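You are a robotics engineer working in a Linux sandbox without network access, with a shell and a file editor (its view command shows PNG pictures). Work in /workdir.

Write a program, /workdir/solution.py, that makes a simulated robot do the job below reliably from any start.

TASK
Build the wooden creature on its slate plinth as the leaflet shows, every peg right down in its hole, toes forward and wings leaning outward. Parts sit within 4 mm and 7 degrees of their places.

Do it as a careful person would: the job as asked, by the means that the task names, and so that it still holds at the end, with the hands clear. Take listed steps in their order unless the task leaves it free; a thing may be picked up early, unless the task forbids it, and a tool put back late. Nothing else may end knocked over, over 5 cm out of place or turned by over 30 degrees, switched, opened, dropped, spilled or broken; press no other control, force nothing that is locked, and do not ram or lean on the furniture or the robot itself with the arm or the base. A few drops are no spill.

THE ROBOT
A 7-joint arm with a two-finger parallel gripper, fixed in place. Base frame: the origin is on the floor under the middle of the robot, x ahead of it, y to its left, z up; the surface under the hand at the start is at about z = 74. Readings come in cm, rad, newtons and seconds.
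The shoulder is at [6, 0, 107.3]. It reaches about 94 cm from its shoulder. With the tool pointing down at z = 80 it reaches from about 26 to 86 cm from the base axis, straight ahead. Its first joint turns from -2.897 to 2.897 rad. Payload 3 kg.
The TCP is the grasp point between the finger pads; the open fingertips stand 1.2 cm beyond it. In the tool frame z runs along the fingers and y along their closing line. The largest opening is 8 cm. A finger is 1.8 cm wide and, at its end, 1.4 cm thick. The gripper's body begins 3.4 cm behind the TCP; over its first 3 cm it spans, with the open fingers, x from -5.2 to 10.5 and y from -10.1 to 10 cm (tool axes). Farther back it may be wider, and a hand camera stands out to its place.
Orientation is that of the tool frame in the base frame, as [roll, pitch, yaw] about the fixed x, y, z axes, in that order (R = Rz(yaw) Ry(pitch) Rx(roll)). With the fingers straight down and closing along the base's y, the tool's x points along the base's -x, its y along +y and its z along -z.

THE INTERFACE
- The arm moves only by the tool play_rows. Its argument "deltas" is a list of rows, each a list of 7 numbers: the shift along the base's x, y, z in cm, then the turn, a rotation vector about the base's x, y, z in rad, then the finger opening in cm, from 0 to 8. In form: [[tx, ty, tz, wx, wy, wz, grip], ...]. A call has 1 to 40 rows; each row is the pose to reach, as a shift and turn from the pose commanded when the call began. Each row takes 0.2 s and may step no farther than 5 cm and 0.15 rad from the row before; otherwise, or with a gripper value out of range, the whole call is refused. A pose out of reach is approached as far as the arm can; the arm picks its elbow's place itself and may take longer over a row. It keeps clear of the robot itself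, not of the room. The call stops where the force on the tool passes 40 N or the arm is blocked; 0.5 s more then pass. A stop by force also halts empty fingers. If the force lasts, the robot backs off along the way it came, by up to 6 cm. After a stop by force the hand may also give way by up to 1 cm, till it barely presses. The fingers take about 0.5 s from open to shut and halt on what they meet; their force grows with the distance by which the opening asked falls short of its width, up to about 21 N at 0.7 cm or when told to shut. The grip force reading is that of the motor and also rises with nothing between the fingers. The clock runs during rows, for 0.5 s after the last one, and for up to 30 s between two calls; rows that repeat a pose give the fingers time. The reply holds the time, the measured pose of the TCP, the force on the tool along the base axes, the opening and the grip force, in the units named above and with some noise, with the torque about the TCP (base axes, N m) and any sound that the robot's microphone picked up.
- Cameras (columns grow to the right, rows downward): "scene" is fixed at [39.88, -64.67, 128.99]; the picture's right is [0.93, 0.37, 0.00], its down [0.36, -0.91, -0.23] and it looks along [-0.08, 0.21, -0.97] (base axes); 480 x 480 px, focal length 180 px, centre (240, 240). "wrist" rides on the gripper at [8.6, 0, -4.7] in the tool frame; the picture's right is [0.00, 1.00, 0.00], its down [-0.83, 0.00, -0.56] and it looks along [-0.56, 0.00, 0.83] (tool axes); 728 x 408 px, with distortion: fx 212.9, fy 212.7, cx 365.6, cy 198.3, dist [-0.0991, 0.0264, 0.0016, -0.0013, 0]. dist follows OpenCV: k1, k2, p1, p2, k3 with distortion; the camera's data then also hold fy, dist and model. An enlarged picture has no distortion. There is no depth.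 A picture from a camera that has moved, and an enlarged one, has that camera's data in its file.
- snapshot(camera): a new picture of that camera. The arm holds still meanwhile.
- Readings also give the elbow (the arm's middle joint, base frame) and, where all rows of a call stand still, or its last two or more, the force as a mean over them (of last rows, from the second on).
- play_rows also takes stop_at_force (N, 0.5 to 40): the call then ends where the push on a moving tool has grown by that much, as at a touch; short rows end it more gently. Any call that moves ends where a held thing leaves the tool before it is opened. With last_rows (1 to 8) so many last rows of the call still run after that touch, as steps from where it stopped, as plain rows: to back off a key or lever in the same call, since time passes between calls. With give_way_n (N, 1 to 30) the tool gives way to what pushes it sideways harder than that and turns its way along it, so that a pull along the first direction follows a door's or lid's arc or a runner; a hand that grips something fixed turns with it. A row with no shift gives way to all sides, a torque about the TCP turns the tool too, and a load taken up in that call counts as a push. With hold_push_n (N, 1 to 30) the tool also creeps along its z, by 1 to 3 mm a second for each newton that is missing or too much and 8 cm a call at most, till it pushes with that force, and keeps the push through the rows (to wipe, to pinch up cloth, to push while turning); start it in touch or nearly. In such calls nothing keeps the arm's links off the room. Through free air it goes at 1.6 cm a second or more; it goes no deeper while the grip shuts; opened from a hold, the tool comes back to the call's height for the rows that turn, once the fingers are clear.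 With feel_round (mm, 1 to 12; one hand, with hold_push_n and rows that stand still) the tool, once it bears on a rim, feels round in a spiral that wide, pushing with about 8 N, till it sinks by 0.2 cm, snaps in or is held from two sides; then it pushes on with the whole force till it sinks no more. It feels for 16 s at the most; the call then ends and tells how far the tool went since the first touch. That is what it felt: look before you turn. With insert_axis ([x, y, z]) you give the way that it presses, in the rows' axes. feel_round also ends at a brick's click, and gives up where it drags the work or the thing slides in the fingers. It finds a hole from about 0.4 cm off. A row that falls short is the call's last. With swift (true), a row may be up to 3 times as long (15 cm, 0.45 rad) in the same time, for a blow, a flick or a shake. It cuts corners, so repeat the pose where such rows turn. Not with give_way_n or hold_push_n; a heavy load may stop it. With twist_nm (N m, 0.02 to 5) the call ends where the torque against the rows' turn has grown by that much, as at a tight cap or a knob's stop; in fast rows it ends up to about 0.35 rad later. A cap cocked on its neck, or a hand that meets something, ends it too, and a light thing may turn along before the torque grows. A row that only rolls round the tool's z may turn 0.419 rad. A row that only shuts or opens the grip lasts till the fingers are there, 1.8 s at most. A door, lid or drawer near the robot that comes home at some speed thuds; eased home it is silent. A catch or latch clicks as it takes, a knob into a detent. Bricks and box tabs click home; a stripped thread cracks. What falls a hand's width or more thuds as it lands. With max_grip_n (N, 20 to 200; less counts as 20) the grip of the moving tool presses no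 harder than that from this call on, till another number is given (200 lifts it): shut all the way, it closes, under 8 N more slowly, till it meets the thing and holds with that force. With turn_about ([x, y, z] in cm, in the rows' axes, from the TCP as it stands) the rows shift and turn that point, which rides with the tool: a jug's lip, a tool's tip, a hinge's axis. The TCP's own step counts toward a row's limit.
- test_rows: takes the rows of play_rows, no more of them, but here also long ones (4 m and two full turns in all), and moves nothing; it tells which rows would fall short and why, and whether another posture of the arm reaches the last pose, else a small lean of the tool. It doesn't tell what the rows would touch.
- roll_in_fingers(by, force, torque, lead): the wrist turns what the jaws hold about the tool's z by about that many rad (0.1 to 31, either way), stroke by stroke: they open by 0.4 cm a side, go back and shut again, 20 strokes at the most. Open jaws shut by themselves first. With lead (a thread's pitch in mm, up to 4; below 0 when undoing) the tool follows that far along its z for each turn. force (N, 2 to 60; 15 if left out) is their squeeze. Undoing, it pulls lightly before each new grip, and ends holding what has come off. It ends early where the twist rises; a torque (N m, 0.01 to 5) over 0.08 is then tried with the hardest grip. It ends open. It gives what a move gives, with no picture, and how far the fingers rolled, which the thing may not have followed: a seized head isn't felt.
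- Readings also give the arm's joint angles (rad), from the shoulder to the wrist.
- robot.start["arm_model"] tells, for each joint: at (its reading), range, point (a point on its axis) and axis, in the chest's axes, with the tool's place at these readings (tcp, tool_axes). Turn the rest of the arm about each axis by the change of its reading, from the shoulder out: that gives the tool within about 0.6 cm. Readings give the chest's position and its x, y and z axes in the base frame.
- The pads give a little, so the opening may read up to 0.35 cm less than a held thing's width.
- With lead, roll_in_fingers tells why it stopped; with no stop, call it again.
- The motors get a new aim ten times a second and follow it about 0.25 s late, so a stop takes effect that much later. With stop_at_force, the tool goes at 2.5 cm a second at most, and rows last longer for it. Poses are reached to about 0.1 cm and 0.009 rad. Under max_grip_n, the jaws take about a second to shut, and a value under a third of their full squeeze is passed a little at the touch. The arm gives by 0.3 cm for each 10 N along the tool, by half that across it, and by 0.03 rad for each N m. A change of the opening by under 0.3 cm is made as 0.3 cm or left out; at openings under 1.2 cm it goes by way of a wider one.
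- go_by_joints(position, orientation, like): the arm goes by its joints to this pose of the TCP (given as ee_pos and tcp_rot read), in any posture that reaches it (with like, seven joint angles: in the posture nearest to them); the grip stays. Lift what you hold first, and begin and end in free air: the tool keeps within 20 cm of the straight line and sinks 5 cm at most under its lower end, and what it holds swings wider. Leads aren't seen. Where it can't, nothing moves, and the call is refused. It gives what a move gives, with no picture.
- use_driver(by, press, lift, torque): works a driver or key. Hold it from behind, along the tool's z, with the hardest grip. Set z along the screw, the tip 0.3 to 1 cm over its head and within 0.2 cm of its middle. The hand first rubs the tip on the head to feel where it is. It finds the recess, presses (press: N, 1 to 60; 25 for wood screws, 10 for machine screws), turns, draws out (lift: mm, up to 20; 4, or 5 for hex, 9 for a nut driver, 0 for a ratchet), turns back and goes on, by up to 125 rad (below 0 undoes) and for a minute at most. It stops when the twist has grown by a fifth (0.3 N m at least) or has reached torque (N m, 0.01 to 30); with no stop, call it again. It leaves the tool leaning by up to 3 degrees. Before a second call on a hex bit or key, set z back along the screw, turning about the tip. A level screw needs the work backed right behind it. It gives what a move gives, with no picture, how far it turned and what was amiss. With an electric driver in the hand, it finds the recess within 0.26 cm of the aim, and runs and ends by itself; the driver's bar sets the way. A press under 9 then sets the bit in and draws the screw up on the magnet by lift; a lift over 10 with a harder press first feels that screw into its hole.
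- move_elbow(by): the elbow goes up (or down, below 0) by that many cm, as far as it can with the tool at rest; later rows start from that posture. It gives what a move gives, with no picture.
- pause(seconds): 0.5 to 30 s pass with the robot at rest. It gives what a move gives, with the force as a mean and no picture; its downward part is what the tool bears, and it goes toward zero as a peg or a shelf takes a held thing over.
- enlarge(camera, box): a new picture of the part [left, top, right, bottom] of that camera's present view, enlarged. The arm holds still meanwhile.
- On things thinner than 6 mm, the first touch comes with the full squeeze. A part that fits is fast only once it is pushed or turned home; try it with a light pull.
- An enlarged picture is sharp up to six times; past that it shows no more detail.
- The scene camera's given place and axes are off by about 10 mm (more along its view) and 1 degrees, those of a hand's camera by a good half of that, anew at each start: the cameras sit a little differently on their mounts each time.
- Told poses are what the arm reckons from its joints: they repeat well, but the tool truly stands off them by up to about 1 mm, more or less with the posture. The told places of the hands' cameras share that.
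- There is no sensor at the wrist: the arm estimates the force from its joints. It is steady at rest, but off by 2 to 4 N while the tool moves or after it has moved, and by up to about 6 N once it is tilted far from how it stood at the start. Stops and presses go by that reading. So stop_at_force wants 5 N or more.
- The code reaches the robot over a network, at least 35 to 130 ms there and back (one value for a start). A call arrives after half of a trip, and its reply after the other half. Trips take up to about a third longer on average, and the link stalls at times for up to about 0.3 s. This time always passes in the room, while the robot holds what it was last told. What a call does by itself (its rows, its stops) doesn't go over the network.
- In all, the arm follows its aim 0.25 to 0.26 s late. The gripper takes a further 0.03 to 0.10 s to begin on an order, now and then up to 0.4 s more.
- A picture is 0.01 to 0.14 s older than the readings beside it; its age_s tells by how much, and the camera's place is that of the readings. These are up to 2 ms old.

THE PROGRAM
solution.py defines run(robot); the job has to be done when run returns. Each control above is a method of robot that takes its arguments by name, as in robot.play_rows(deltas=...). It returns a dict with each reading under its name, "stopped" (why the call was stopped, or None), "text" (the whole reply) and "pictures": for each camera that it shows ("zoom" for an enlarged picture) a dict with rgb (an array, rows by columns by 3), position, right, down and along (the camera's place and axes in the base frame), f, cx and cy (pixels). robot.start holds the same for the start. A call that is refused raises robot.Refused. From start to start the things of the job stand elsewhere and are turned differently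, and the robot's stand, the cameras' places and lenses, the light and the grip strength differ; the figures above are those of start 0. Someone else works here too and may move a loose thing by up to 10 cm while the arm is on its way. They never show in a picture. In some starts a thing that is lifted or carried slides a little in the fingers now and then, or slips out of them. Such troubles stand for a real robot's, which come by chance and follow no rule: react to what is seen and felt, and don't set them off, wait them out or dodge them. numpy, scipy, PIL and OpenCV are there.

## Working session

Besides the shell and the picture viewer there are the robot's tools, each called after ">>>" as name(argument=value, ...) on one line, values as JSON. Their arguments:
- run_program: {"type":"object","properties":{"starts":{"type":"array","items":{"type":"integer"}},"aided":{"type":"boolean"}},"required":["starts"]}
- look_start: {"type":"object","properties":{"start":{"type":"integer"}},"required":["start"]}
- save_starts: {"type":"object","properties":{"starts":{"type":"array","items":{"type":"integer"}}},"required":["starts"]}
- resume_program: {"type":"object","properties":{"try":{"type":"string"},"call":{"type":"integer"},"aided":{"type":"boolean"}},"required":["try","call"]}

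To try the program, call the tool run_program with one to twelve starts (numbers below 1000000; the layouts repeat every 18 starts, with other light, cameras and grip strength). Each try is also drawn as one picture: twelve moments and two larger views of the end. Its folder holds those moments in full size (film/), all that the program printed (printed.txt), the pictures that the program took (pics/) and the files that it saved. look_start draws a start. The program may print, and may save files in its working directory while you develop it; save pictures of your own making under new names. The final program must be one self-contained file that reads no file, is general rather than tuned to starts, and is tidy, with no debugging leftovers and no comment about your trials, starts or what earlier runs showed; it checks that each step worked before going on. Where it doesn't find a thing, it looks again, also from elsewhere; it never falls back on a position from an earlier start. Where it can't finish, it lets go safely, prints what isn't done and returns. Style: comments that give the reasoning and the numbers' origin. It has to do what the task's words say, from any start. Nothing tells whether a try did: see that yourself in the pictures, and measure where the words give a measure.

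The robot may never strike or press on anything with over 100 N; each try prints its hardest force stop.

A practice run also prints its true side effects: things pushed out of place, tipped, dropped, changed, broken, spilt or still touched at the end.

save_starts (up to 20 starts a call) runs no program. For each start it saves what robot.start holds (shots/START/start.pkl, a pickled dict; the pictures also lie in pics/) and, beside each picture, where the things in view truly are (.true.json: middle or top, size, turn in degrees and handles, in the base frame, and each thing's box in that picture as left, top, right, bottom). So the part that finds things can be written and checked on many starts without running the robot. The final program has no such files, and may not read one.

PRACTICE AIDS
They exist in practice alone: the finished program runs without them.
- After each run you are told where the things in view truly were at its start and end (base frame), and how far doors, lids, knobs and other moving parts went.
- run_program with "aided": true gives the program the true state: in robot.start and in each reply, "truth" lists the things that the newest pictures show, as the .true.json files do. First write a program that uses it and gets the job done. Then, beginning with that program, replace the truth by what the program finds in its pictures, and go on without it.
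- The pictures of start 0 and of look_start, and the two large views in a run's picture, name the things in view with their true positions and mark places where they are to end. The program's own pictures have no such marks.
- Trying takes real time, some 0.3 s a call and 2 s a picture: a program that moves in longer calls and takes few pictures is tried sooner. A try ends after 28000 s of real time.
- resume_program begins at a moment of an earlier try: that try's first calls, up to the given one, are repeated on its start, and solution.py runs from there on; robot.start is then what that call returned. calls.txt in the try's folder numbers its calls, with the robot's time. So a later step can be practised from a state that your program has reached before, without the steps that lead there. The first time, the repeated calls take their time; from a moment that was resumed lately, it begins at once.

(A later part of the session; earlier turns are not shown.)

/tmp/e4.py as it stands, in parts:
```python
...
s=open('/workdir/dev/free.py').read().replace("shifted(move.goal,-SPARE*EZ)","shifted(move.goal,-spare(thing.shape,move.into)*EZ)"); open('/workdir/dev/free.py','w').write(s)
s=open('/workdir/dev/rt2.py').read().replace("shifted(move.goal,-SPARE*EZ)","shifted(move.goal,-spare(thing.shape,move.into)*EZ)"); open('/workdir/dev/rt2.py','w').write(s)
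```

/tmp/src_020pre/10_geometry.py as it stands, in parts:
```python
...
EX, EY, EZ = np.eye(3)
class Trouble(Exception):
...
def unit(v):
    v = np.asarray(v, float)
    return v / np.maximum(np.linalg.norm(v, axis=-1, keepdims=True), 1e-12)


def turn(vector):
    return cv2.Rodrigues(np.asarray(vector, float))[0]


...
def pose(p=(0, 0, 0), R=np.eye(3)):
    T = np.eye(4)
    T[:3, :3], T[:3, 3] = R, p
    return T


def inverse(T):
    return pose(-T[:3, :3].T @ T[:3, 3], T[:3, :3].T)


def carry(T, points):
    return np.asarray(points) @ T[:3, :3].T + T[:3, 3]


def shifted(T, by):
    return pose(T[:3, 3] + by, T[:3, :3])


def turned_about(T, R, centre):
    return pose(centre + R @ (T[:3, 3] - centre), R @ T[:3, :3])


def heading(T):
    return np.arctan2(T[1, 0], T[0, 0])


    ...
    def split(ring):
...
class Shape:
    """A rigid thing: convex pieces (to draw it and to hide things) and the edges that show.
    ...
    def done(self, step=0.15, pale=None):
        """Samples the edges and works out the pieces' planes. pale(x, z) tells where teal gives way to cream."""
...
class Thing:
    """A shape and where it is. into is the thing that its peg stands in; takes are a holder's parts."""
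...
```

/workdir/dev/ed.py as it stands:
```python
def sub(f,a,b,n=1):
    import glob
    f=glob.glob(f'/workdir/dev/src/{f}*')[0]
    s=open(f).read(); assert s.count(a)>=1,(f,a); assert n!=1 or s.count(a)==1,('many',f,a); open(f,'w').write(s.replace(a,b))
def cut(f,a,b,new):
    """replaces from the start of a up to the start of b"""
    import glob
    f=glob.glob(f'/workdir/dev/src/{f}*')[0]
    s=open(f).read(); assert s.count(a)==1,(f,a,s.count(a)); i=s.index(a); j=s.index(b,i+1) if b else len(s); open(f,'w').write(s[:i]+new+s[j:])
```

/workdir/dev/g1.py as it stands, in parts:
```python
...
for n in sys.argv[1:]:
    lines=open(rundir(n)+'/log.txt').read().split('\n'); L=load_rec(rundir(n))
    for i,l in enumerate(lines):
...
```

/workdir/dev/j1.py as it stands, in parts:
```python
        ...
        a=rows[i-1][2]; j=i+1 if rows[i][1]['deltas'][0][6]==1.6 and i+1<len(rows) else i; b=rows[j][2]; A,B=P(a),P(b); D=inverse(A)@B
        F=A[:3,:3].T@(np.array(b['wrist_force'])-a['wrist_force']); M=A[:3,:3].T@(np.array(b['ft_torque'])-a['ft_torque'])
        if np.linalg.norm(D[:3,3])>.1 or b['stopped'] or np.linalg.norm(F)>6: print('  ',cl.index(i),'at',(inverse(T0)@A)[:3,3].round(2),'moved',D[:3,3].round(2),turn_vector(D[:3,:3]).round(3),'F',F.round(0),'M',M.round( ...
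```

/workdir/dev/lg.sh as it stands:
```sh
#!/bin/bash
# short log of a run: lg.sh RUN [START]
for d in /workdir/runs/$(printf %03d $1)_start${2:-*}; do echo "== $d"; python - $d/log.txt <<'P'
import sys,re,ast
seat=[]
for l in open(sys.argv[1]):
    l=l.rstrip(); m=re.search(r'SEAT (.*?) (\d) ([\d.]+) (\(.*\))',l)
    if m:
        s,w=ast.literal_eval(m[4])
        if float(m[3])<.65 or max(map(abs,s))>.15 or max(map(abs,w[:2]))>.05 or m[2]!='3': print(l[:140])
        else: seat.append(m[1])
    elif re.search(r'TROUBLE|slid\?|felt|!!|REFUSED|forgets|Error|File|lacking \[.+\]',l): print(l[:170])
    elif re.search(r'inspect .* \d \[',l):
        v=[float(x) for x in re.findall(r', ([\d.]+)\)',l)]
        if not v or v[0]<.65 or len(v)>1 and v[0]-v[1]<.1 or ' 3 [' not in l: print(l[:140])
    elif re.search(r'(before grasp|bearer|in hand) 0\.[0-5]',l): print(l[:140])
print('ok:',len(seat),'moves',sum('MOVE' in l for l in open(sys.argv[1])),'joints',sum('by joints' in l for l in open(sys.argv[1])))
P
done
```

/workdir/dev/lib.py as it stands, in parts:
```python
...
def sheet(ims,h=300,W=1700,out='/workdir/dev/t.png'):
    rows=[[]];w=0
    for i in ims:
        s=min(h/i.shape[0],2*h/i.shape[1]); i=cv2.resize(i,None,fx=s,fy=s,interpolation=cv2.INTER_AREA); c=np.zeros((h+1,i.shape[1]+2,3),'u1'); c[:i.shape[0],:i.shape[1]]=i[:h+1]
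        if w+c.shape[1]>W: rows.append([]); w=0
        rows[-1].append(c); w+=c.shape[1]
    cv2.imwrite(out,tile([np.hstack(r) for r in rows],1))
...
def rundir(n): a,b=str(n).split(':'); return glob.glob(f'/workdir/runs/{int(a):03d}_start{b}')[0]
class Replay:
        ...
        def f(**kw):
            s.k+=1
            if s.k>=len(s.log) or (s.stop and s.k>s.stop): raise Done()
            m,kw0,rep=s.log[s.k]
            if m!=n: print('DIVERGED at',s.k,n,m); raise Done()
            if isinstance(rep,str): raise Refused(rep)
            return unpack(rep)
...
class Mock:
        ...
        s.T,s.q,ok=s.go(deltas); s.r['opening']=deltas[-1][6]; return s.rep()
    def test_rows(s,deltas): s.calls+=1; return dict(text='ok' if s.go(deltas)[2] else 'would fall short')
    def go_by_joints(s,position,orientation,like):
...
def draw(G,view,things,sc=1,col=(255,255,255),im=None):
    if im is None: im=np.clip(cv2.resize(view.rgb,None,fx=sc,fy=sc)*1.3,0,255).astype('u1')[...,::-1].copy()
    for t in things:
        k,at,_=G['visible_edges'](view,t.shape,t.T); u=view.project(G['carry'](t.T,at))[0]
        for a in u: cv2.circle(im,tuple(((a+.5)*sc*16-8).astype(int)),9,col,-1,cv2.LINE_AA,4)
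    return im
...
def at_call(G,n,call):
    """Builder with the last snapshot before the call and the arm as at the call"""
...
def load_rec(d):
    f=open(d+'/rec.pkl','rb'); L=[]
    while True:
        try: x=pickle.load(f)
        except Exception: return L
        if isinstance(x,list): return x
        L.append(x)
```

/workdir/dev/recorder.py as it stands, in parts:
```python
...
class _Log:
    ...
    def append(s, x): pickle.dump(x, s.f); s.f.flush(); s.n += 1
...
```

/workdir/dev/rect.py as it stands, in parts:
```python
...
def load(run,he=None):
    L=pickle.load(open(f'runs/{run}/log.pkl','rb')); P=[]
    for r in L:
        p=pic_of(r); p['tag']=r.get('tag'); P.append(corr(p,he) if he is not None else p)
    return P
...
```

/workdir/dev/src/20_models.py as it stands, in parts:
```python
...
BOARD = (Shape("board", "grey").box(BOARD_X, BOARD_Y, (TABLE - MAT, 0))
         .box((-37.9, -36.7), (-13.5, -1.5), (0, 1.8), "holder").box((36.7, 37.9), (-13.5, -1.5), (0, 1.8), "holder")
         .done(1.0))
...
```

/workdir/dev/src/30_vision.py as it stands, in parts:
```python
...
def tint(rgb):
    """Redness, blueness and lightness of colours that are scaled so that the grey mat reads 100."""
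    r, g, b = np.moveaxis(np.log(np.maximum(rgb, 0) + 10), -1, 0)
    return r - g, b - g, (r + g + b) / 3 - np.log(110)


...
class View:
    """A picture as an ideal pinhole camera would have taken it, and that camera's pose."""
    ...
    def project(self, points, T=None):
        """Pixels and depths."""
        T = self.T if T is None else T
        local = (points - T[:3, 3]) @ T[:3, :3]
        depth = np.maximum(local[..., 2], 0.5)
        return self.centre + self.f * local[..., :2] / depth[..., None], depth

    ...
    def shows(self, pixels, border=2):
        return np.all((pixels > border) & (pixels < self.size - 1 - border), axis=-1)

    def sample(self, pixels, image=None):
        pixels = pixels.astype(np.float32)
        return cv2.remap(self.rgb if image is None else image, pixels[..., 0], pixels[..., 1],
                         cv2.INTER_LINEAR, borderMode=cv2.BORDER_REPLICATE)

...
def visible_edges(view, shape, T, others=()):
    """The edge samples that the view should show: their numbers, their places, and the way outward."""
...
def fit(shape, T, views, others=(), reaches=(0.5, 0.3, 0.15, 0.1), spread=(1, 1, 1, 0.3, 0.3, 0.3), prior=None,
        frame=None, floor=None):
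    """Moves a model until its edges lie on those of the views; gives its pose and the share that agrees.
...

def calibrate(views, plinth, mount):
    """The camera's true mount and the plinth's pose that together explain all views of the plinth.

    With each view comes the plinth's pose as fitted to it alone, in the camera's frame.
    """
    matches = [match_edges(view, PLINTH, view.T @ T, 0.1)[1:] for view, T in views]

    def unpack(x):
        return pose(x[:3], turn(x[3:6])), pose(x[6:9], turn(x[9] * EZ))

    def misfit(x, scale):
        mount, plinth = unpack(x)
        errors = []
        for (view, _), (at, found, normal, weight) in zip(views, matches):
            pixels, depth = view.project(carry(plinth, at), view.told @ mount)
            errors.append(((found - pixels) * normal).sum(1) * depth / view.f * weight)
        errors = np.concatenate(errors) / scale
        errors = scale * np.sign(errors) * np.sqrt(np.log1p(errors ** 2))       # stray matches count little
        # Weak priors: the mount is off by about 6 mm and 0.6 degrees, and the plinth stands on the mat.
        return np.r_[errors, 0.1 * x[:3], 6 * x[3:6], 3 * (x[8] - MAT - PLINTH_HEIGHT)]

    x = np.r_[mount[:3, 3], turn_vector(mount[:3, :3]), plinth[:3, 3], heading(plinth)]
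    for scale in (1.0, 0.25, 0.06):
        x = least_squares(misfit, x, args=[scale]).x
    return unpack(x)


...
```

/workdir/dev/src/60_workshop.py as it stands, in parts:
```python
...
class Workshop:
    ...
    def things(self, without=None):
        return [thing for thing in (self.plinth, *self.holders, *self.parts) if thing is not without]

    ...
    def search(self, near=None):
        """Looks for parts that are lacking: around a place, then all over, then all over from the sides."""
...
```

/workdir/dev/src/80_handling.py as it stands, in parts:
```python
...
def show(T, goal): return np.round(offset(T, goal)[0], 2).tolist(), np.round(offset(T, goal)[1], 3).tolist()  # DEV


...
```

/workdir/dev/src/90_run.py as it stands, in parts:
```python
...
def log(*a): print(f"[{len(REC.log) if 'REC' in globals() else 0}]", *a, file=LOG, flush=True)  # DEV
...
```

View /workdir/dev/t.png

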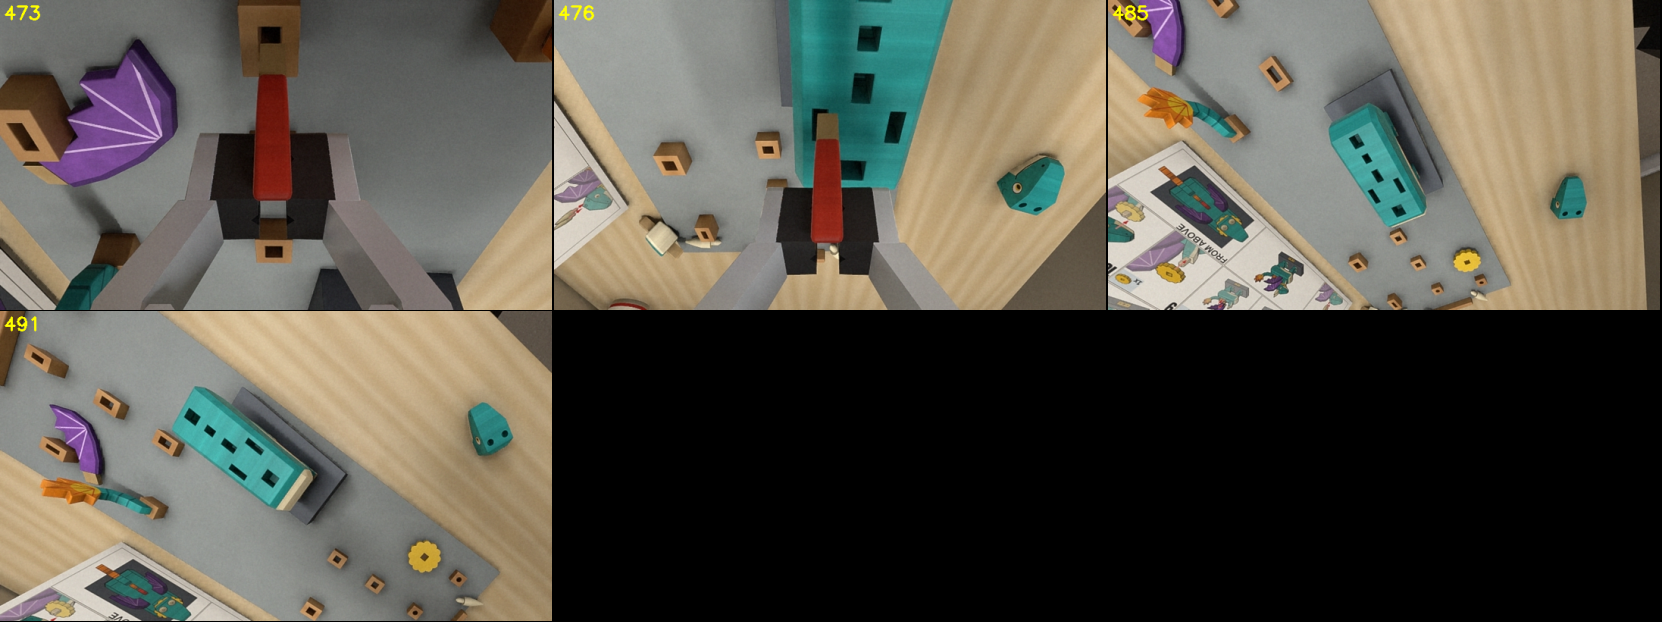

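```bash
cd /workdir/dev; sed -n 110,256p src/10_geometry.py; python - <<'E'
import json,glob
d=json.load(open(glob.glob('/workdir/shots/34/pics/*scene.true.json')[0]))
for t in (d if isinstance(d,list) else d.get('things',d)): print({k:t[k] for k in t if k in('name','centre','middle','top','size','turn')} if isinstance(t,dict) else t)
E
```

```text
            crossed = any(left(a, b, c) * left(a, b, d) < 0 and left(c, d, a) * left(c, d, b) < 0
                          for c, d in zip(ring, ring[1:] + [a]))
            if inward and not crossed:
                return split(ring[:k + 1]) + split(ring[k:] + [a])
        return [ring]
    return split(list(range(len(outline))))


def rectangle(length, width, z, x=0.0, y=0.0):
    return np.array([[x + sx * length / 2, y + sy * width / 2, z]
                     for sx, sy in ((1, -1), (1, 1), (-1, 1), (-1, -1))])


def circle(radius, z, x=0.0, y=0.0, n=20):
    a = np.arange(n) * 2 * np.pi / n
    return np.c_[x + radius * np.cos(a), y + radius * np.sin(a), np.full(n, z)]


def section(x, half, low, high, bevel=None):
    """A cross-section at x: a rectangle, or an octagon with its corners cut by bevel = (across, up)."""
    side = [(half, low), (half, high)]
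    if bevel:
        side = [(half - bevel[0], low), (half, low + bevel[1]), (half, high - bevel[1]), (half - bevel[0], high)]
    return np.array([(x, y, z) for y, z in side] + [(x, -y, z) for y, z in side[::-1]])


def thinned(points, step):
    return points[np.unique(np.round(points / step), axis=0, return_index=True)[1]]


class Shape:
    """A rigid thing: convex pieces (to draw it and to hide things) and the edges that show.

    An edge is an OUTLINE, seen where one of its two faces is turned away from the camera, a RIM,
    where a face meets a dark hole, or a SEAM, where a peg leaves the painted wood.
    """
    OUTLINE, RIM, SEAM = range(3)

    def __init__(self, name, colour):
        self.name, self.colour, self.pieces, self.edges, self.peg_length = name, colour, [], [], 0.0

    def _edge(self, a, b, n1, n2, kind, colour, rounding=0.0):
        self.edges.append((a, b, n1, n2, kind, colour or self.colour, rounding))

    def loft(self, rings, colour=None, rounding=0.0, pieces=None):
        """A solid through rings of corresponding corners, each counter-clockwise about the way on."""
        rings = np.asarray(rings, float)
        ahead = np.roll(rings, -1, 1)
        sides = unit(np.cross(ahead[1:] - rings[:-1], rings[1:] - ahead[:-1]))
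        caps = unit(np.cross(rings, ahead).sum(1))
        faces = np.concatenate([-caps[:1, None] + 0 * sides[:1], sides, caps[-1:, None] + 0 * sides[:1]])
        for i, k in np.ndindex(rings.shape[:2]):
            self._edge(rings[i, k], ahead[i, k], faces[i, k], faces[i + 1, k], self.OUTLINE, colour, rounding)
            if i:
                self._edge(rings[i - 1, k], rings[i, k], faces[i, k - 1], faces[i, k], self.OUTLINE, colour, rounding)
        for corners in pieces or [slice(None)]:
            self.pieces.append((rings[:, corners].reshape(-1, 3), colour or self.colour))
        return self

    def box(self, xs, ys, zs, colour=None):
        return self.loft([rectangle(np.ptp(xs), np.ptp(ys), z, np.mean(xs), np.mean(ys)) for z in zs], colour)

    def plate(self, outline, thickness, colour=None, lean=0.0):
        """A counter-clockwise (x, z) outline sawn from a board; lean is its shift in y per cm of height."""
        outline = np.asarray(outline, float)
        x, z = outline.T
        rings = [np.c_[x, side * thickness / 2 + lean * z, z] for side in (1, -1)]
        return self.loft(rings, colour, 0.08, convex_pieces(outline))

    def peg(self, length, width, root, tip, x=0.0):
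        """A square peg from height root to height tip; its end is chamfered by 0.18 over 0.25 cm."""
        rings = [rectangle(length, width, root, x), rectangle(length, width, tip - np.sign(tip - root) * 0.25, x),
                 rectangle(length - 0.36, width - 0.36, tip, x)]
        self.loft(rings if tip > root else rings[::-1], "peg")
        for a, b in zip(rings[0], np.roll(rings[0], -1, 0)):
            self._edge(a, b, unit(np.cross(b - a, EZ)), np.sign(root - tip) * EZ, self.SEAM, "peg")
        return self

    def hole(self, ring):
        for a, b in zip(ring, np.roll(ring, -1, 0)):
            self._edge(a, b, EZ, unit(np.cross(EZ, b - a)), self.RIM, None)
        return self

    def done(self, step=0.15, pale=None):
        """Samples the edges and works out the pieces' planes. pale(x, z) tells where teal gives way to cream."""
        a, b, n1, n2, kind, colour, rounding = map(np.array, zip(*self.edges))
        counts = np.ceil(np.linalg.norm(b - a, axis=1) / step).astype(int)
        k = np.repeat(np.arange(len(a)), counts)
        t = np.concatenate([(np.arange(n) + 0.5) / n for n in counts])[:, None]
        at, colour = a[k] + t * (b - a)[k], colour[k]
        if pale:
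            colour = np.where(pale(at[:, 0], at[:, 2]) & (colour == "teal"), "any", colour)
        self.samples = dict(at=at, along=unit(b - a)[k], n1=n1[k], n2=n2[k], kind=kind[k], colour=colour,
                            rounding=rounding[k])
        self.hulls = [ConvexHull(p) for p, _ in self.pieces]
        self.planes = [np.unique(h.equations.round(5), axis=0) for h in self.hulls]
        self.corners = np.vstack([p for p, _ in self.pieces])
        self.patches = self.pieces
        self.middle = (self.corners.min(0) + self.corners.max(0)) / 2
        self.radius = np.linalg.norm(self.corners - self.middle, axis=1).max()
        cones = np.array([[*h.points[k], h.points.mean(0)] for h in self.hulls for k in h.simplices])
        self.centre_of_mass = np.average(cones.mean(1), 0, np.abs(np.linalg.det(cones[:, :3] - cones[:, 3:])))
        return self

    @functools.lru_cache(maxsize=None)
    def skin(self, step):
        """Points on the surface, about a step apart."""
        points = []
        for hull in self.hulls:
            for corners in hull.points[hull.simplices]:
                n = int(1.5 * np.linalg.norm(corners - np.roll(corners, 1, 0), axis=1).max() / step) + 1
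                i, j = np.triu_indices(n + 1)
                points.append(np.c_[i, j - i, n - j] / n @ corners)
        return np.vstack([self.corners, thinned(np.vstack(points), step)])

    def resting(self, down):
        """The way down once the shape is laid on a flat top with about that side down."""
        planes = ConvexHull(self.corners).equations
        height = -(planes[:, :3] @ self.centre_of_mass + planes[:, 3])
        for _ in range(4):      # it topples from facet to facet of its hull, toward the one below its weight
            down = planes[np.argmax(planes[:, :3] @ down / height), :3]
        return down

    def hides(self, eye, points, slack=0.03):
        """Which points are hidden from the eye by this shape (all in its own frame)."""
        hidden = np.zeros(len(points), bool)
        for planes in self.planes:
            d0 = points @ planes[:, :3].T + planes[:, 3] + slack
            d1 = planes[:, :3] @ eye + planes[:, 3] + slack
            t = d0 / np.where(np.abs(d0 - d1) < 1e-9, 1e-9, d0 - d1)
            enter = np.where(d0 > 0, np.where(d1 > 0, 2, t), 0).max(1)
            leave = np.where((d0 <= 0) & (d1 > 0), t, 1).min(1)
            hidden |= enter < leave
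        return hidden


class Thing:
    """A shape and where it is. into is the thing that its peg stands in; takes are a holder's parts."""

    def __init__(self, shape, T, into=None, takes=()):
        self.shape, self.T, self.into, self.takes, self.seat = shape, T, into, takes, None

    @property
    def middle(self):
        return carry(self.T, self.shape.middle)


{'name': 'slim front leg', 'centre': [44.9, -58.6, 75.3], 'size': [3.0, 1.4, 6.9]}
{'name': 'slim front leg', 'centre': [69.0, -45.1, 75.3], 'size': [3.0, 1.4, 6.9]}
{'name': 'big hind leg', 'centre': [54.0, -49.4, 78.0], 'size': [4.5, 1.4, 6.9]}
{'name': 'big hind leg', 'centre': [41.8, -50.5, 78.0], 'size': [4.5, 1.4, 6.9]}
{'name': 'creature body', 'centre': [22.9, -56.3, 77.1], 'size': [14.1, 5.6, 5.0]}
{'name': 'creature neck', 'centre': [77.7, -35.0, 75.8], 'size': [4.0, 2.5, 7.0]}
{'name': 'plumed tail', 'centre': [39.7, -66.4, 79.7], 'size': [7.4, 1.2, 10.1]}
{'name': 'red crest', 'centre': [21.1, -70.8, 77.1], 'size': [2.2, 0.7, 5.0]}
{'name': 'left wing', 'centre': [28.6, -73.0, 76.0], 'size': [6.8, 2.8, 9.7]}
{'name': 'right wing', 'centre': [76.0, -23.2, 75.6], 'size': [6.8, 2.8, 9.7]}
{'name': 'yellow ruff', 'centre': [55.5, -23.7, 75.9], 'size': [4.9, 4.9, 0.8]}
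{'name': 'creature head', 'centre': [37.3, -13.5, 75.7], 'size': [6.8, 3.8, 3.4]}
{'name': 'cream horn', 'centre': [64.5, -16.4, 75.3], 'size': [1.4, 1.4, 4.9]}
{'name': 'cream horn', 'centre': [77.6, -29.7, 75.3], 'size': [1.4, 1.4, 4.9]}
{'name': 'slate plinth', 'centre': [39.2, -43.5, 75.9], 'size': [17.0, 9.6, 2.6]}
{'name': 'model parts board', 'centre': [44.5, -48.8, 75.2], 'size': [76.0, 30.0, 2.4]}
```

```bash
cd /workdir/dev; cat > v4.py <<'E'
from lib import *
import re,os
for d in sorted(glob.glob('/workdir/runs/0[23]*_start*')):
    if not os.path.exists(d+'/log.txt') or not os.path.exists(d+'/rec.pkl'): continue
    lines=open(d+'/log.txt').read().split('\n')
    if not any('left the tool' in l or 'slipped' in l for l in lines): continue
    L=load_rec(d); mv=None
    for l in lines:
        m=re.match(r'\[(\d+)\] (.*)',l)
        if not m: continue
        k=int(m[1])
        if 'MOVE' in l: mv=m[2]
        if m[2].strip().startswith('shut'): k0=k
        if 'TROUBLE' in l and ('left the tool' in l or 'slipped' in l):
            R=[x[2] for x in L[k0-1:k] if not isinstance(x[2],str) and x[2].get('ee_pos') is not None and x[0]!='test_rows']
            path=sum(np.linalg.norm(np.subtract(a['ee_pos'],b['ee_pos'])) for a,b in zip(R,R[1:]))
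            print(d[-11:],k,mv[5:28],mv.split()[-1],'| t %.1f path %.0f'%(R[-1]['t']-R[0]['t'],path),np.round(R[0]['ee_pos']),np.round(R[-1]['ee_pos']),m[2][8:60])
E
OMP_NUM_THREADS=1 python v4.py
```

```text
020_start20 880 horn 10.2 p-1 w1.5 g1.3 table | t 4.0 path 10 [66. 30. 76.] [64. 28. 86.] the arm was stopped on its way up (stopped in row 6:
020_start23 91 front leg 8.6 p0 w2.4 g holder | t 30.4 path 19 [72. 26. 76.] [65. 18. 80.] the front leg slipped out of the fingers
020_start24 430 orange crest 3.3 p0 w0. body | t 5.5 path 21 [ 56. -31.  78.] [ 57. -22.  97.] the arm was stopped on its way (stopped in row 13: t
020_start26 842 head 3.3 p0 w3.8 g0.5 t neck | t 3.5 path 17 [62. 45. 77.] [62. 45. 95.] the arm was stopped on its way (stopped in row 7: th
020_start27 141 front leg 7.7 p0 w2.4 g holder | t 4.3 path 16 [ 37. -31.  76.] [ 40. -26.  90.] the arm was stopped on its way (stopped in row 11: t
020_start27 1019 right wing 5.8 p3 w4.2  body | t 5.1 path 21 [ 75. -11.  78.] [ 65. -11.  96.] the arm was stopped on its way up (stopped in row 12
032_start19 100 front leg 8.1 p0 w2.4 g holder | t 49.5 path 34 [72.  9. 76.] [65. 28. 79.] the front leg slipped out of the fingers
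032_start19 785 left wing 11.9 p-1 w4.3 holder | t 3.6 path 9 [ 69. -17.  76.] [ 64. -15.  83.] the arm was stopped on its way up (stopped in row 5:
032_start19 818 left wing 11.6 p3 w4.2  holder | t 11.9 path 59 [ 67. -16.  77.] [ 69. -12.  91.] the arm was stopped on its way (stopped in row 12: t
032_start32 863 horn 5.7 p0 w1.5 g1.3 t head | t 5.1 path 24 [52. 46. 76.] [ 52.  43. 100.] the arm was stopped on its way (stopped in row 14: t
032_start34 202 front leg 3.0 p0 w2.4 g plinth | t 4.9 path 10 [ 59. -32.  80.] [ 54. -35.  88.] the arm was stopped on its way (stopped in row 9: th
032_start34 287 hind leg 2.9 p2 w1.4 g0 plinth | t 5.7 path 26 [ 42. -50.  80.] [ 42. -51. 106.] the arm was stopped on its way up (stopped in row 14
032_start42 129 front leg 8.3 p0 w2.4 g table | t 8.5 path 52 [80. -2. 76.] [44. 34. 82.] the arm was stopped on its way (stopped in row 29: t
032_start42 634 right wing 11.7 p-1 w1. table | t 5.6 path 24 [80. 34. 76.] [78. 14. 86.] the arm was stopped on its way (stopped in row 15: t
032_start42 700 right wing 5.8 p3 w4.2  body | t 4.8 path 15 [ 75. -11.  77.] [ 68. -11.  91.] the arm was stopped on its way up (stopped in row 9:
```

```bash
cd /workdir/dev; cat > v4.py <<'E'
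from lib import *
import re,os
rows=[]
for d in sorted(glob.glob('/workdir/runs/0[123]*_start*')):
    if not os.path.exists(d+'/log.txt') or not os.path.exists(d+'/rec.pkl') or d[14:17] not in('018','020','021','032'): continue
    lines=open(d+'/log.txt').read().split('\n'); L=load_rec(d); mv=None
    for l in lines:
        m=re.match(r'\[(\d+)\] (.*)',l)
        if not m: continue
        k=int(m[1])
        if 'MOVE' in l: mv=m[2]
        if m[2].strip().startswith('shut') and k<=len(L):
            a,b=L[k-2][2],L[k-1][2]
            rows.append((np.linalg.norm(np.subtract(a['ee_pos'],b['ee_pos'])),np.linalg.norm(np.subtract(a['wrist_force'],b['wrist_force'])),d[-11:],k,mv[5:45],b['stopped']))
print(len(rows),np.percentile([r[0] for r in rows],[50,90,99]),np.percentile([r[1] for r in rows],[50,90,99]))
for r in sorted(rows,key=lambda r:-r[0]-r[1]/30)[:16]: print('%.2f %.1f'%r[:2],*r[2:])
E
OMP_NUM_THREADS=1 python v4.py
```

```text
420 [0.022 0.092 0.469] [0.548 2.178 5.895]
1.39 0.7 021_start23 594 left wing 5.4 p0 w0.6 g1.4 t33/34 c1.0/0 stopped in row 1: the force on the tool passed its limit at 210 N (the readings are from after the stop); the commanded pose is now the measured one
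0.66 12.4 032_start34 472 red crest 3.1 p0 w0.7 g0.3 t1/0 c0.1/0.1 None
0.52 7.2 018_start13 601 right wing 11.7 p-1 w5.0 g2.4 t13/13 c0. None
0.48 7.4 /018_start4 553 left wing 14.6 p-1 w4.7 g2.5 t13/24 c0.6 None
0.43 8.0 018_start13 634 right wing 12.3 p-1 w4.5 g2.0 t26/26 c1. None
0.41 6.0 021_start17 480 tail 4.4 p3 w1.2 g1.8 t0/0 c0.1/0.1 body None
0.41 5.6 018_start13 568 right wing 10.9 p-1 w4.3 g1.7 t26/27 c0. None
0.48 2.5 020_start27 1065 right wing 11.7 p-1 w5.0 g2.4 t34/35 c0. stopped in row 1: the force on the tool passed its limit at 40 N (the readings are from after the stop); the commanded pose is now the measured one
0.27 4.0 020_start24 80 front leg 5.7 p0 w2.4 g0.9 t30/60 c1.2/1 None
0.18 3.0 032_start28 361 red crest 3.1 p0 w0.7 g0.3 t1/0 c0.1/0.1 None
0.13 4.1 /018_start4 724 left wing 3.8 p0 w0.6 g0.3 t22/21 c0.7/0 None
0.11 3.3 /018_start4 588 left wing 15.0 p-1 w3.2 g2.3 t40/50 c0.8 None
0.12 2.8 020_start24 113 front leg 6.9 p0 w2.4 g1.0 t38/53 c2.8/0 None
0.11 3.0 021_start11 490 orange crest 3.3 p0 w0.7 g0.5 t0/0 c0.1/ None
0.09 3.3 018_start13 521 left wing 4.5 p0 w0.6 g0.5 t34/33 c1.0/0 None
0.14 1.7 020_start20 516 left wing 14.8 p-1 w2.6 g1.9 t0/0 c0.4/0 None
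```

```bash
cd /workdir/dev; cat > e1.py <<'E'
from ed import *
sub('10','''        return carry(self.T, self.shape.middle)
''','''        return carry(self.T, self.shape.middle)


def joined(things, step):
    """Several things as one shape, in the first one's frame."""
    whole = Shape("whole", "any")
    for thing in things:
        T = inverse(things[0].T) @ thing.T
        whole.pieces += [(carry(T, corners), colour) for corners, colour in thing.shape.pieces]
        whole.edges += [(*carry(T, [a, b]), T[:3, :3] @ n1, T[:3, :3] @ n2, *rest) for a, b, n1, n2, *rest in thing.shape.edges]
    return whole.done(step)
''')
sub('30','''def calibrate(views, plinth, mount):''','''def find_slid(things, views, others, within):
    """Finds things that may have slid together on their level, up to so far; gives their change of pose.

    Each shift and turn is rated by how much the pictures change across the things' edges, rather than along them.
    """
    shape, T = joined(things, 0.3), things[0].T
    middle, steps = carry(T, shape.middle), np.arange(-within, within + 0.1, 0.3)
    shifts, turns = np.array([(x, y, 0) for x in steps for y in steps]), np.arange(-12, 13) * 0.35 / shape.radius
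    scores = np.zeros((len(turns), len(shifts)))
    for view in views:
        k, at, _ = (values[::3] for values in visible_edges(view, shape, T, others))
        tints = cv2.GaussianBlur(np.dstack(tint(view.rgb)), (0, 0), 0.15 * view.f / view.project(middle)[1])
        dy, dx = np.gradient(tints, axis=(0, 1))
        change = np.dstack([(dx * dx - dy * dy).sum(2), 2 * (dx * dy).sum(2)]) / ((dx * dx + dy * dy).sum(2)[..., None] + 0.01 ** 2)
        for row, angle in zip(scores, turns) if len(k) else ():
            turned = turned_about(T, turn(angle * EZ), middle)
            points = carry(turned, at)
            x, y = unit(view.project(points + shape.samples["along"][k] @ turned[:3, :3].T)[0] - view.project(points)[0]).T
            pixels = view.project(np.float32(points + shifts[:, None]))[0]
            row += ((view.sample(pixels, change) * np.c_[y * y - x * x, -2 * x * y]).sum(2) * view.shows(pixels)).sum(1)
    scores = scores.reshape(len(turns), len(steps), len(steps))
    peaks = np.argsort(-scores * (scores == grey_dilation(scores, 5)), None)[:4]
    starts = [T] + [shifted(turned_about(T, turn(turns[k // len(shifts)] * EZ), middle), shifts[k % len(shifts)]) for k in peaks]
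    fits = [fit(shape, start, views, others, (0.4, 0.25, 0.15), (1, 1, 0.01, 0.001, 0.001, 0.1)) for start in starts]
    log("  slid", [(round(a, 2), show(F, T)[0][:2], show(F, T)[1][2]) for F, a in fits])  # DEV
    found, agree = max(fits, key=lambda f: f[1])
    return (found if agree > fits[0][1] + 0.1 else fits[0][0]) @ inverse(T)


def calibrate(views, plinth, mount):''')
E
PYTHONPATH=. python e1.py; cat > v5.py <<'E'
from top import *
import time
b=at_call(G,'32:34',485); w=b.shop
L=load_rec(rundir('32:34'))
def views(ks): return [View(unpack(L[k][2])['pictures']['zoom'],w.camera.mount,w.camera.grey) for k in ks if L[k][0]=='enlarge']
V=views((485,491)); cre=[w.plinth]+[t for t in w.parts if t.seat]; brd=[Thing(BOARD,w.board),*w.holders]
ims=[]; 
t0=time.time(); c=find_slid(cre,V,[],10); print(time.time()-t0)
for t in cre: t.T=c@t.T
t0=time.time(); d=find_slid(brd,V,cre,6); print(time.time()-t0)
for t in brd: t.T=d@t.T
print(w.plinth.T[:3,3],np.degrees(heading(w.plinth.T)),carry(brd[0].T,BOARD.middle),np.degrees(heading(brd[0].T)))
sheet([draw(G,v,[Thing(joined(cre,.3),cre[0].T),Thing(joined(brd,.3),brd[0].T)]) for v in V],h=408)
E
OMP_NUM_THREADS=1 python v5.py
```

```text
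[0]   slid [(0.13, [-0.05, 0.09], 0.034), (0.75, [-1.09, 1.32], -0.048), (0.29, [-1.18, 2.98], 0.013), (0.26, [-2.95, 1.22], -0.055), (0.27, [1.01, 1.08], -0.085)]
2.900533676147461
[0]   slid [(0.85, [-0.59, 0.24], 0.011), (0.85, [-0.61, 0.25], 0.012), (0.45, [6.96, 0.33], 0.01), (0.41, [-7.64, 0.18], 0.011), (0.33, [3.36, 0.3], 0.01)]
2.5997047424316406
[ 37.51  -43.314  77.204] 42.145022929356166 [ 43.979 -48.975  75.245] 45.536061974618825
```

View /workdir/dev/t.png

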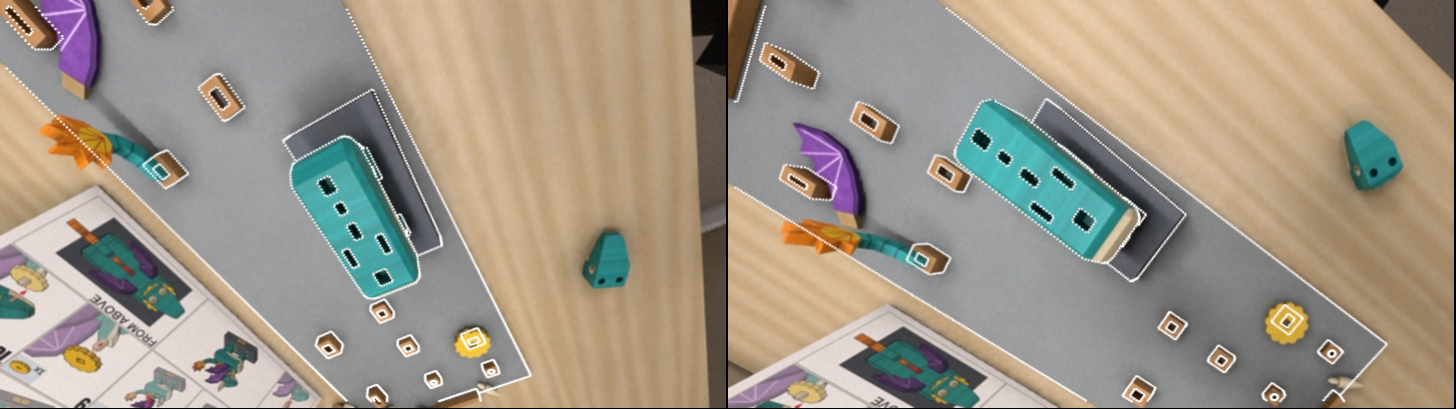

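```bash
cd /workdir/runs; grep -h "review" 018*/log.txt 020*/log.txt 021*/log.txt 032_start{19,28,32,35,42}/log.txt | python -c "
import sys,re,collections,numpy as np,ast
D=collections.defaultdict(list)
for l in sys.stdin:
    m=re.search(r'review (.*?) ([\d.]+) (\(.*\))',l); D[m[1]].append((float(m[2]),np.linalg.norm(ast.literal_eval(m[3])[0])))
for k,v in D.items(): v=np.array(v); print(k,len(v),np.sort(v[:,0])[:6],np.sort(v[:,1])[::-1][:4].round(2))
"; grep -h "SEAT" 018*/log.txt 020*/log.txt 021*/log.txt 032_start{19,28,32,35,42}/log.txt | python -c "
import sys,re,collections,numpy as np,ast
D=collections.defaultdict(list)
for l in sys.stdin:
    m=re.search(r'SEAT (.*?) \d ([\d.]+) (\(.*\))',l); s,w=ast.literal_eval(m[3]); D[m[1]].append((float(m[2]),s[2],np.hypot(*w[:2])))
for k,v in D.items(): v=np.array(v); print(k,len(v),np.sort(v[:,0])[:4],np.sort(v[:,1])[::-1][:3].round(2),np.sort(v[:,2])[::-1][:3].round(3))
"; cd ../dev;  ./lg.sh 32 35 | grep -v slid | cut -c1-150
```

```text
horn 23 [0.82 0.83 0.84 0.85 0.86 0.86] [0.26 0.09 0.09 0.07]
right wing 14 [0.89 0.92 0.93 0.93 0.94 0.94] [0.09 0.06 0.05 0.04]
left wing 17 [0.86 0.86 0.87 0.87 0.88 0.88] [0.15 0.11 0.08 0.07]
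tail 18 [0.76 0.76 0.77 0.77 0.78 0.8 ] [0.19 0.17 0.17 0.17]
orange crest 18 [0.57 0.59 0.61 0.64 0.65 0.65] [0.2  0.18 0.18 0.12]
red crest 19 [0.56 0.59 0.63 0.64 0.64 0.66] [0.14 0.13 0.12 0.12]
ruff 1 [0.97] [0.03]
neck 4 [0.87 0.87 0.89 0.89] [0.16 0.15 0.12 0.03]
head 1 [0.88] [0.02]
front leg 49 [0.78 0.85 0.85 0.86] [0.06 0.06 0.05] [0.011 0.01  0.009]
hind leg 42 [0.82 0.82 0.85 0.86] [0.06 0.05 0.05] [0.007 0.007 0.007]
body 21 [0.75 0.87 0.9  0.91] [0.03 0.01 0.01] [0.01  0.007 0.006]
red crest 21 [0.64 0.74 0.75 0.77] [0.06 0.06 0.06] [0.035 0.03  0.03 ]
orange crest 21 [0.73 0.75 0.76 0.76] [0.05 0.03 0.03] [0.034 0.03  0.03 ]
tail 19 [0.73 0.81 0.81 0.82] [0.07 0.07 0.06] [0.015 0.015 0.013]
neck 19 [0.8  0.81 0.83 0.84] [0.09 0.07 0.06] [0.017 0.011 0.01 ]
left wing 17 [0.77 0.78 0.86 0.86] [0.05 0.05 0.05] [0.041 0.04  0.038]
right wing 15 [0.78 0.83 0.87 0.88] [0.09 0.08 0.07] [0.049 0.042 0.038]
ruff 15 [0.89 0.92 0.93 0.96] [0.03 0.02 0.02] [0.016 0.014 0.01 ]
head 15 [0.91 0.93 0.94 0.94] [0.02 0.01 0.01] [0.036 0.035 0.035]
horn 29 [0.69 0.78 0.82 0.91] [0.1  0.08 0.05] [0.024 0.021 0.021]
== /workdir/runs/032_start35
[578] TROUBLE the arm did not get there (no way on)
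[590]   forgets left wing [ 42.9 -22.1  77.2]
[616]   in hand 0.18 ([0.01, 0.05, 0.02], [-0.029, 0.003, -0.025]) 4.1
[618] TROUBLE the arm did not get there (no way on)
[630]   forgets left wing [ 42.9 -22.1  77.8]
[737] TROUBLE the arm did not get there (no way on)
[765] TROUBLE the arm did not get there (no way on)
[792] TROUBLE the arm did not get there (no way on)
[870]   felt ([-0.36, -0.09, 1.15], [0.007, -0.008, 0.005]) [ 4.1 -0.5 -3.6] stopped in row 2: it sank and bears again, or is held from two sides; the
[871]   in hand 0.39 ([-0.1, -0.04, -0.14], [-0.005, -0.018, -0.014]) 4.14
[1044] inspect horn 3 [('horn', 0.58)]
[1049]   before grasp 0.56 ([-0.03, 0.0, 0.04], [0.004, 0.002, 0.0])
[1060]     REFUSED go_by_joints it found no way there; nothing moved
[1060] TROUBLE the arm can't change its posture
[1124]   felt ([-0.03, 0.18, 0.1], [0.004, 0.001, 0.043]) [ 4.1 -1.6  5.3]
[1160] SEAT horn 3 0.98 ([-0.03, 0.3, 0.02], [-0.014, 0.016, 0.031])
ok: 15 moves 26 joints 17
```

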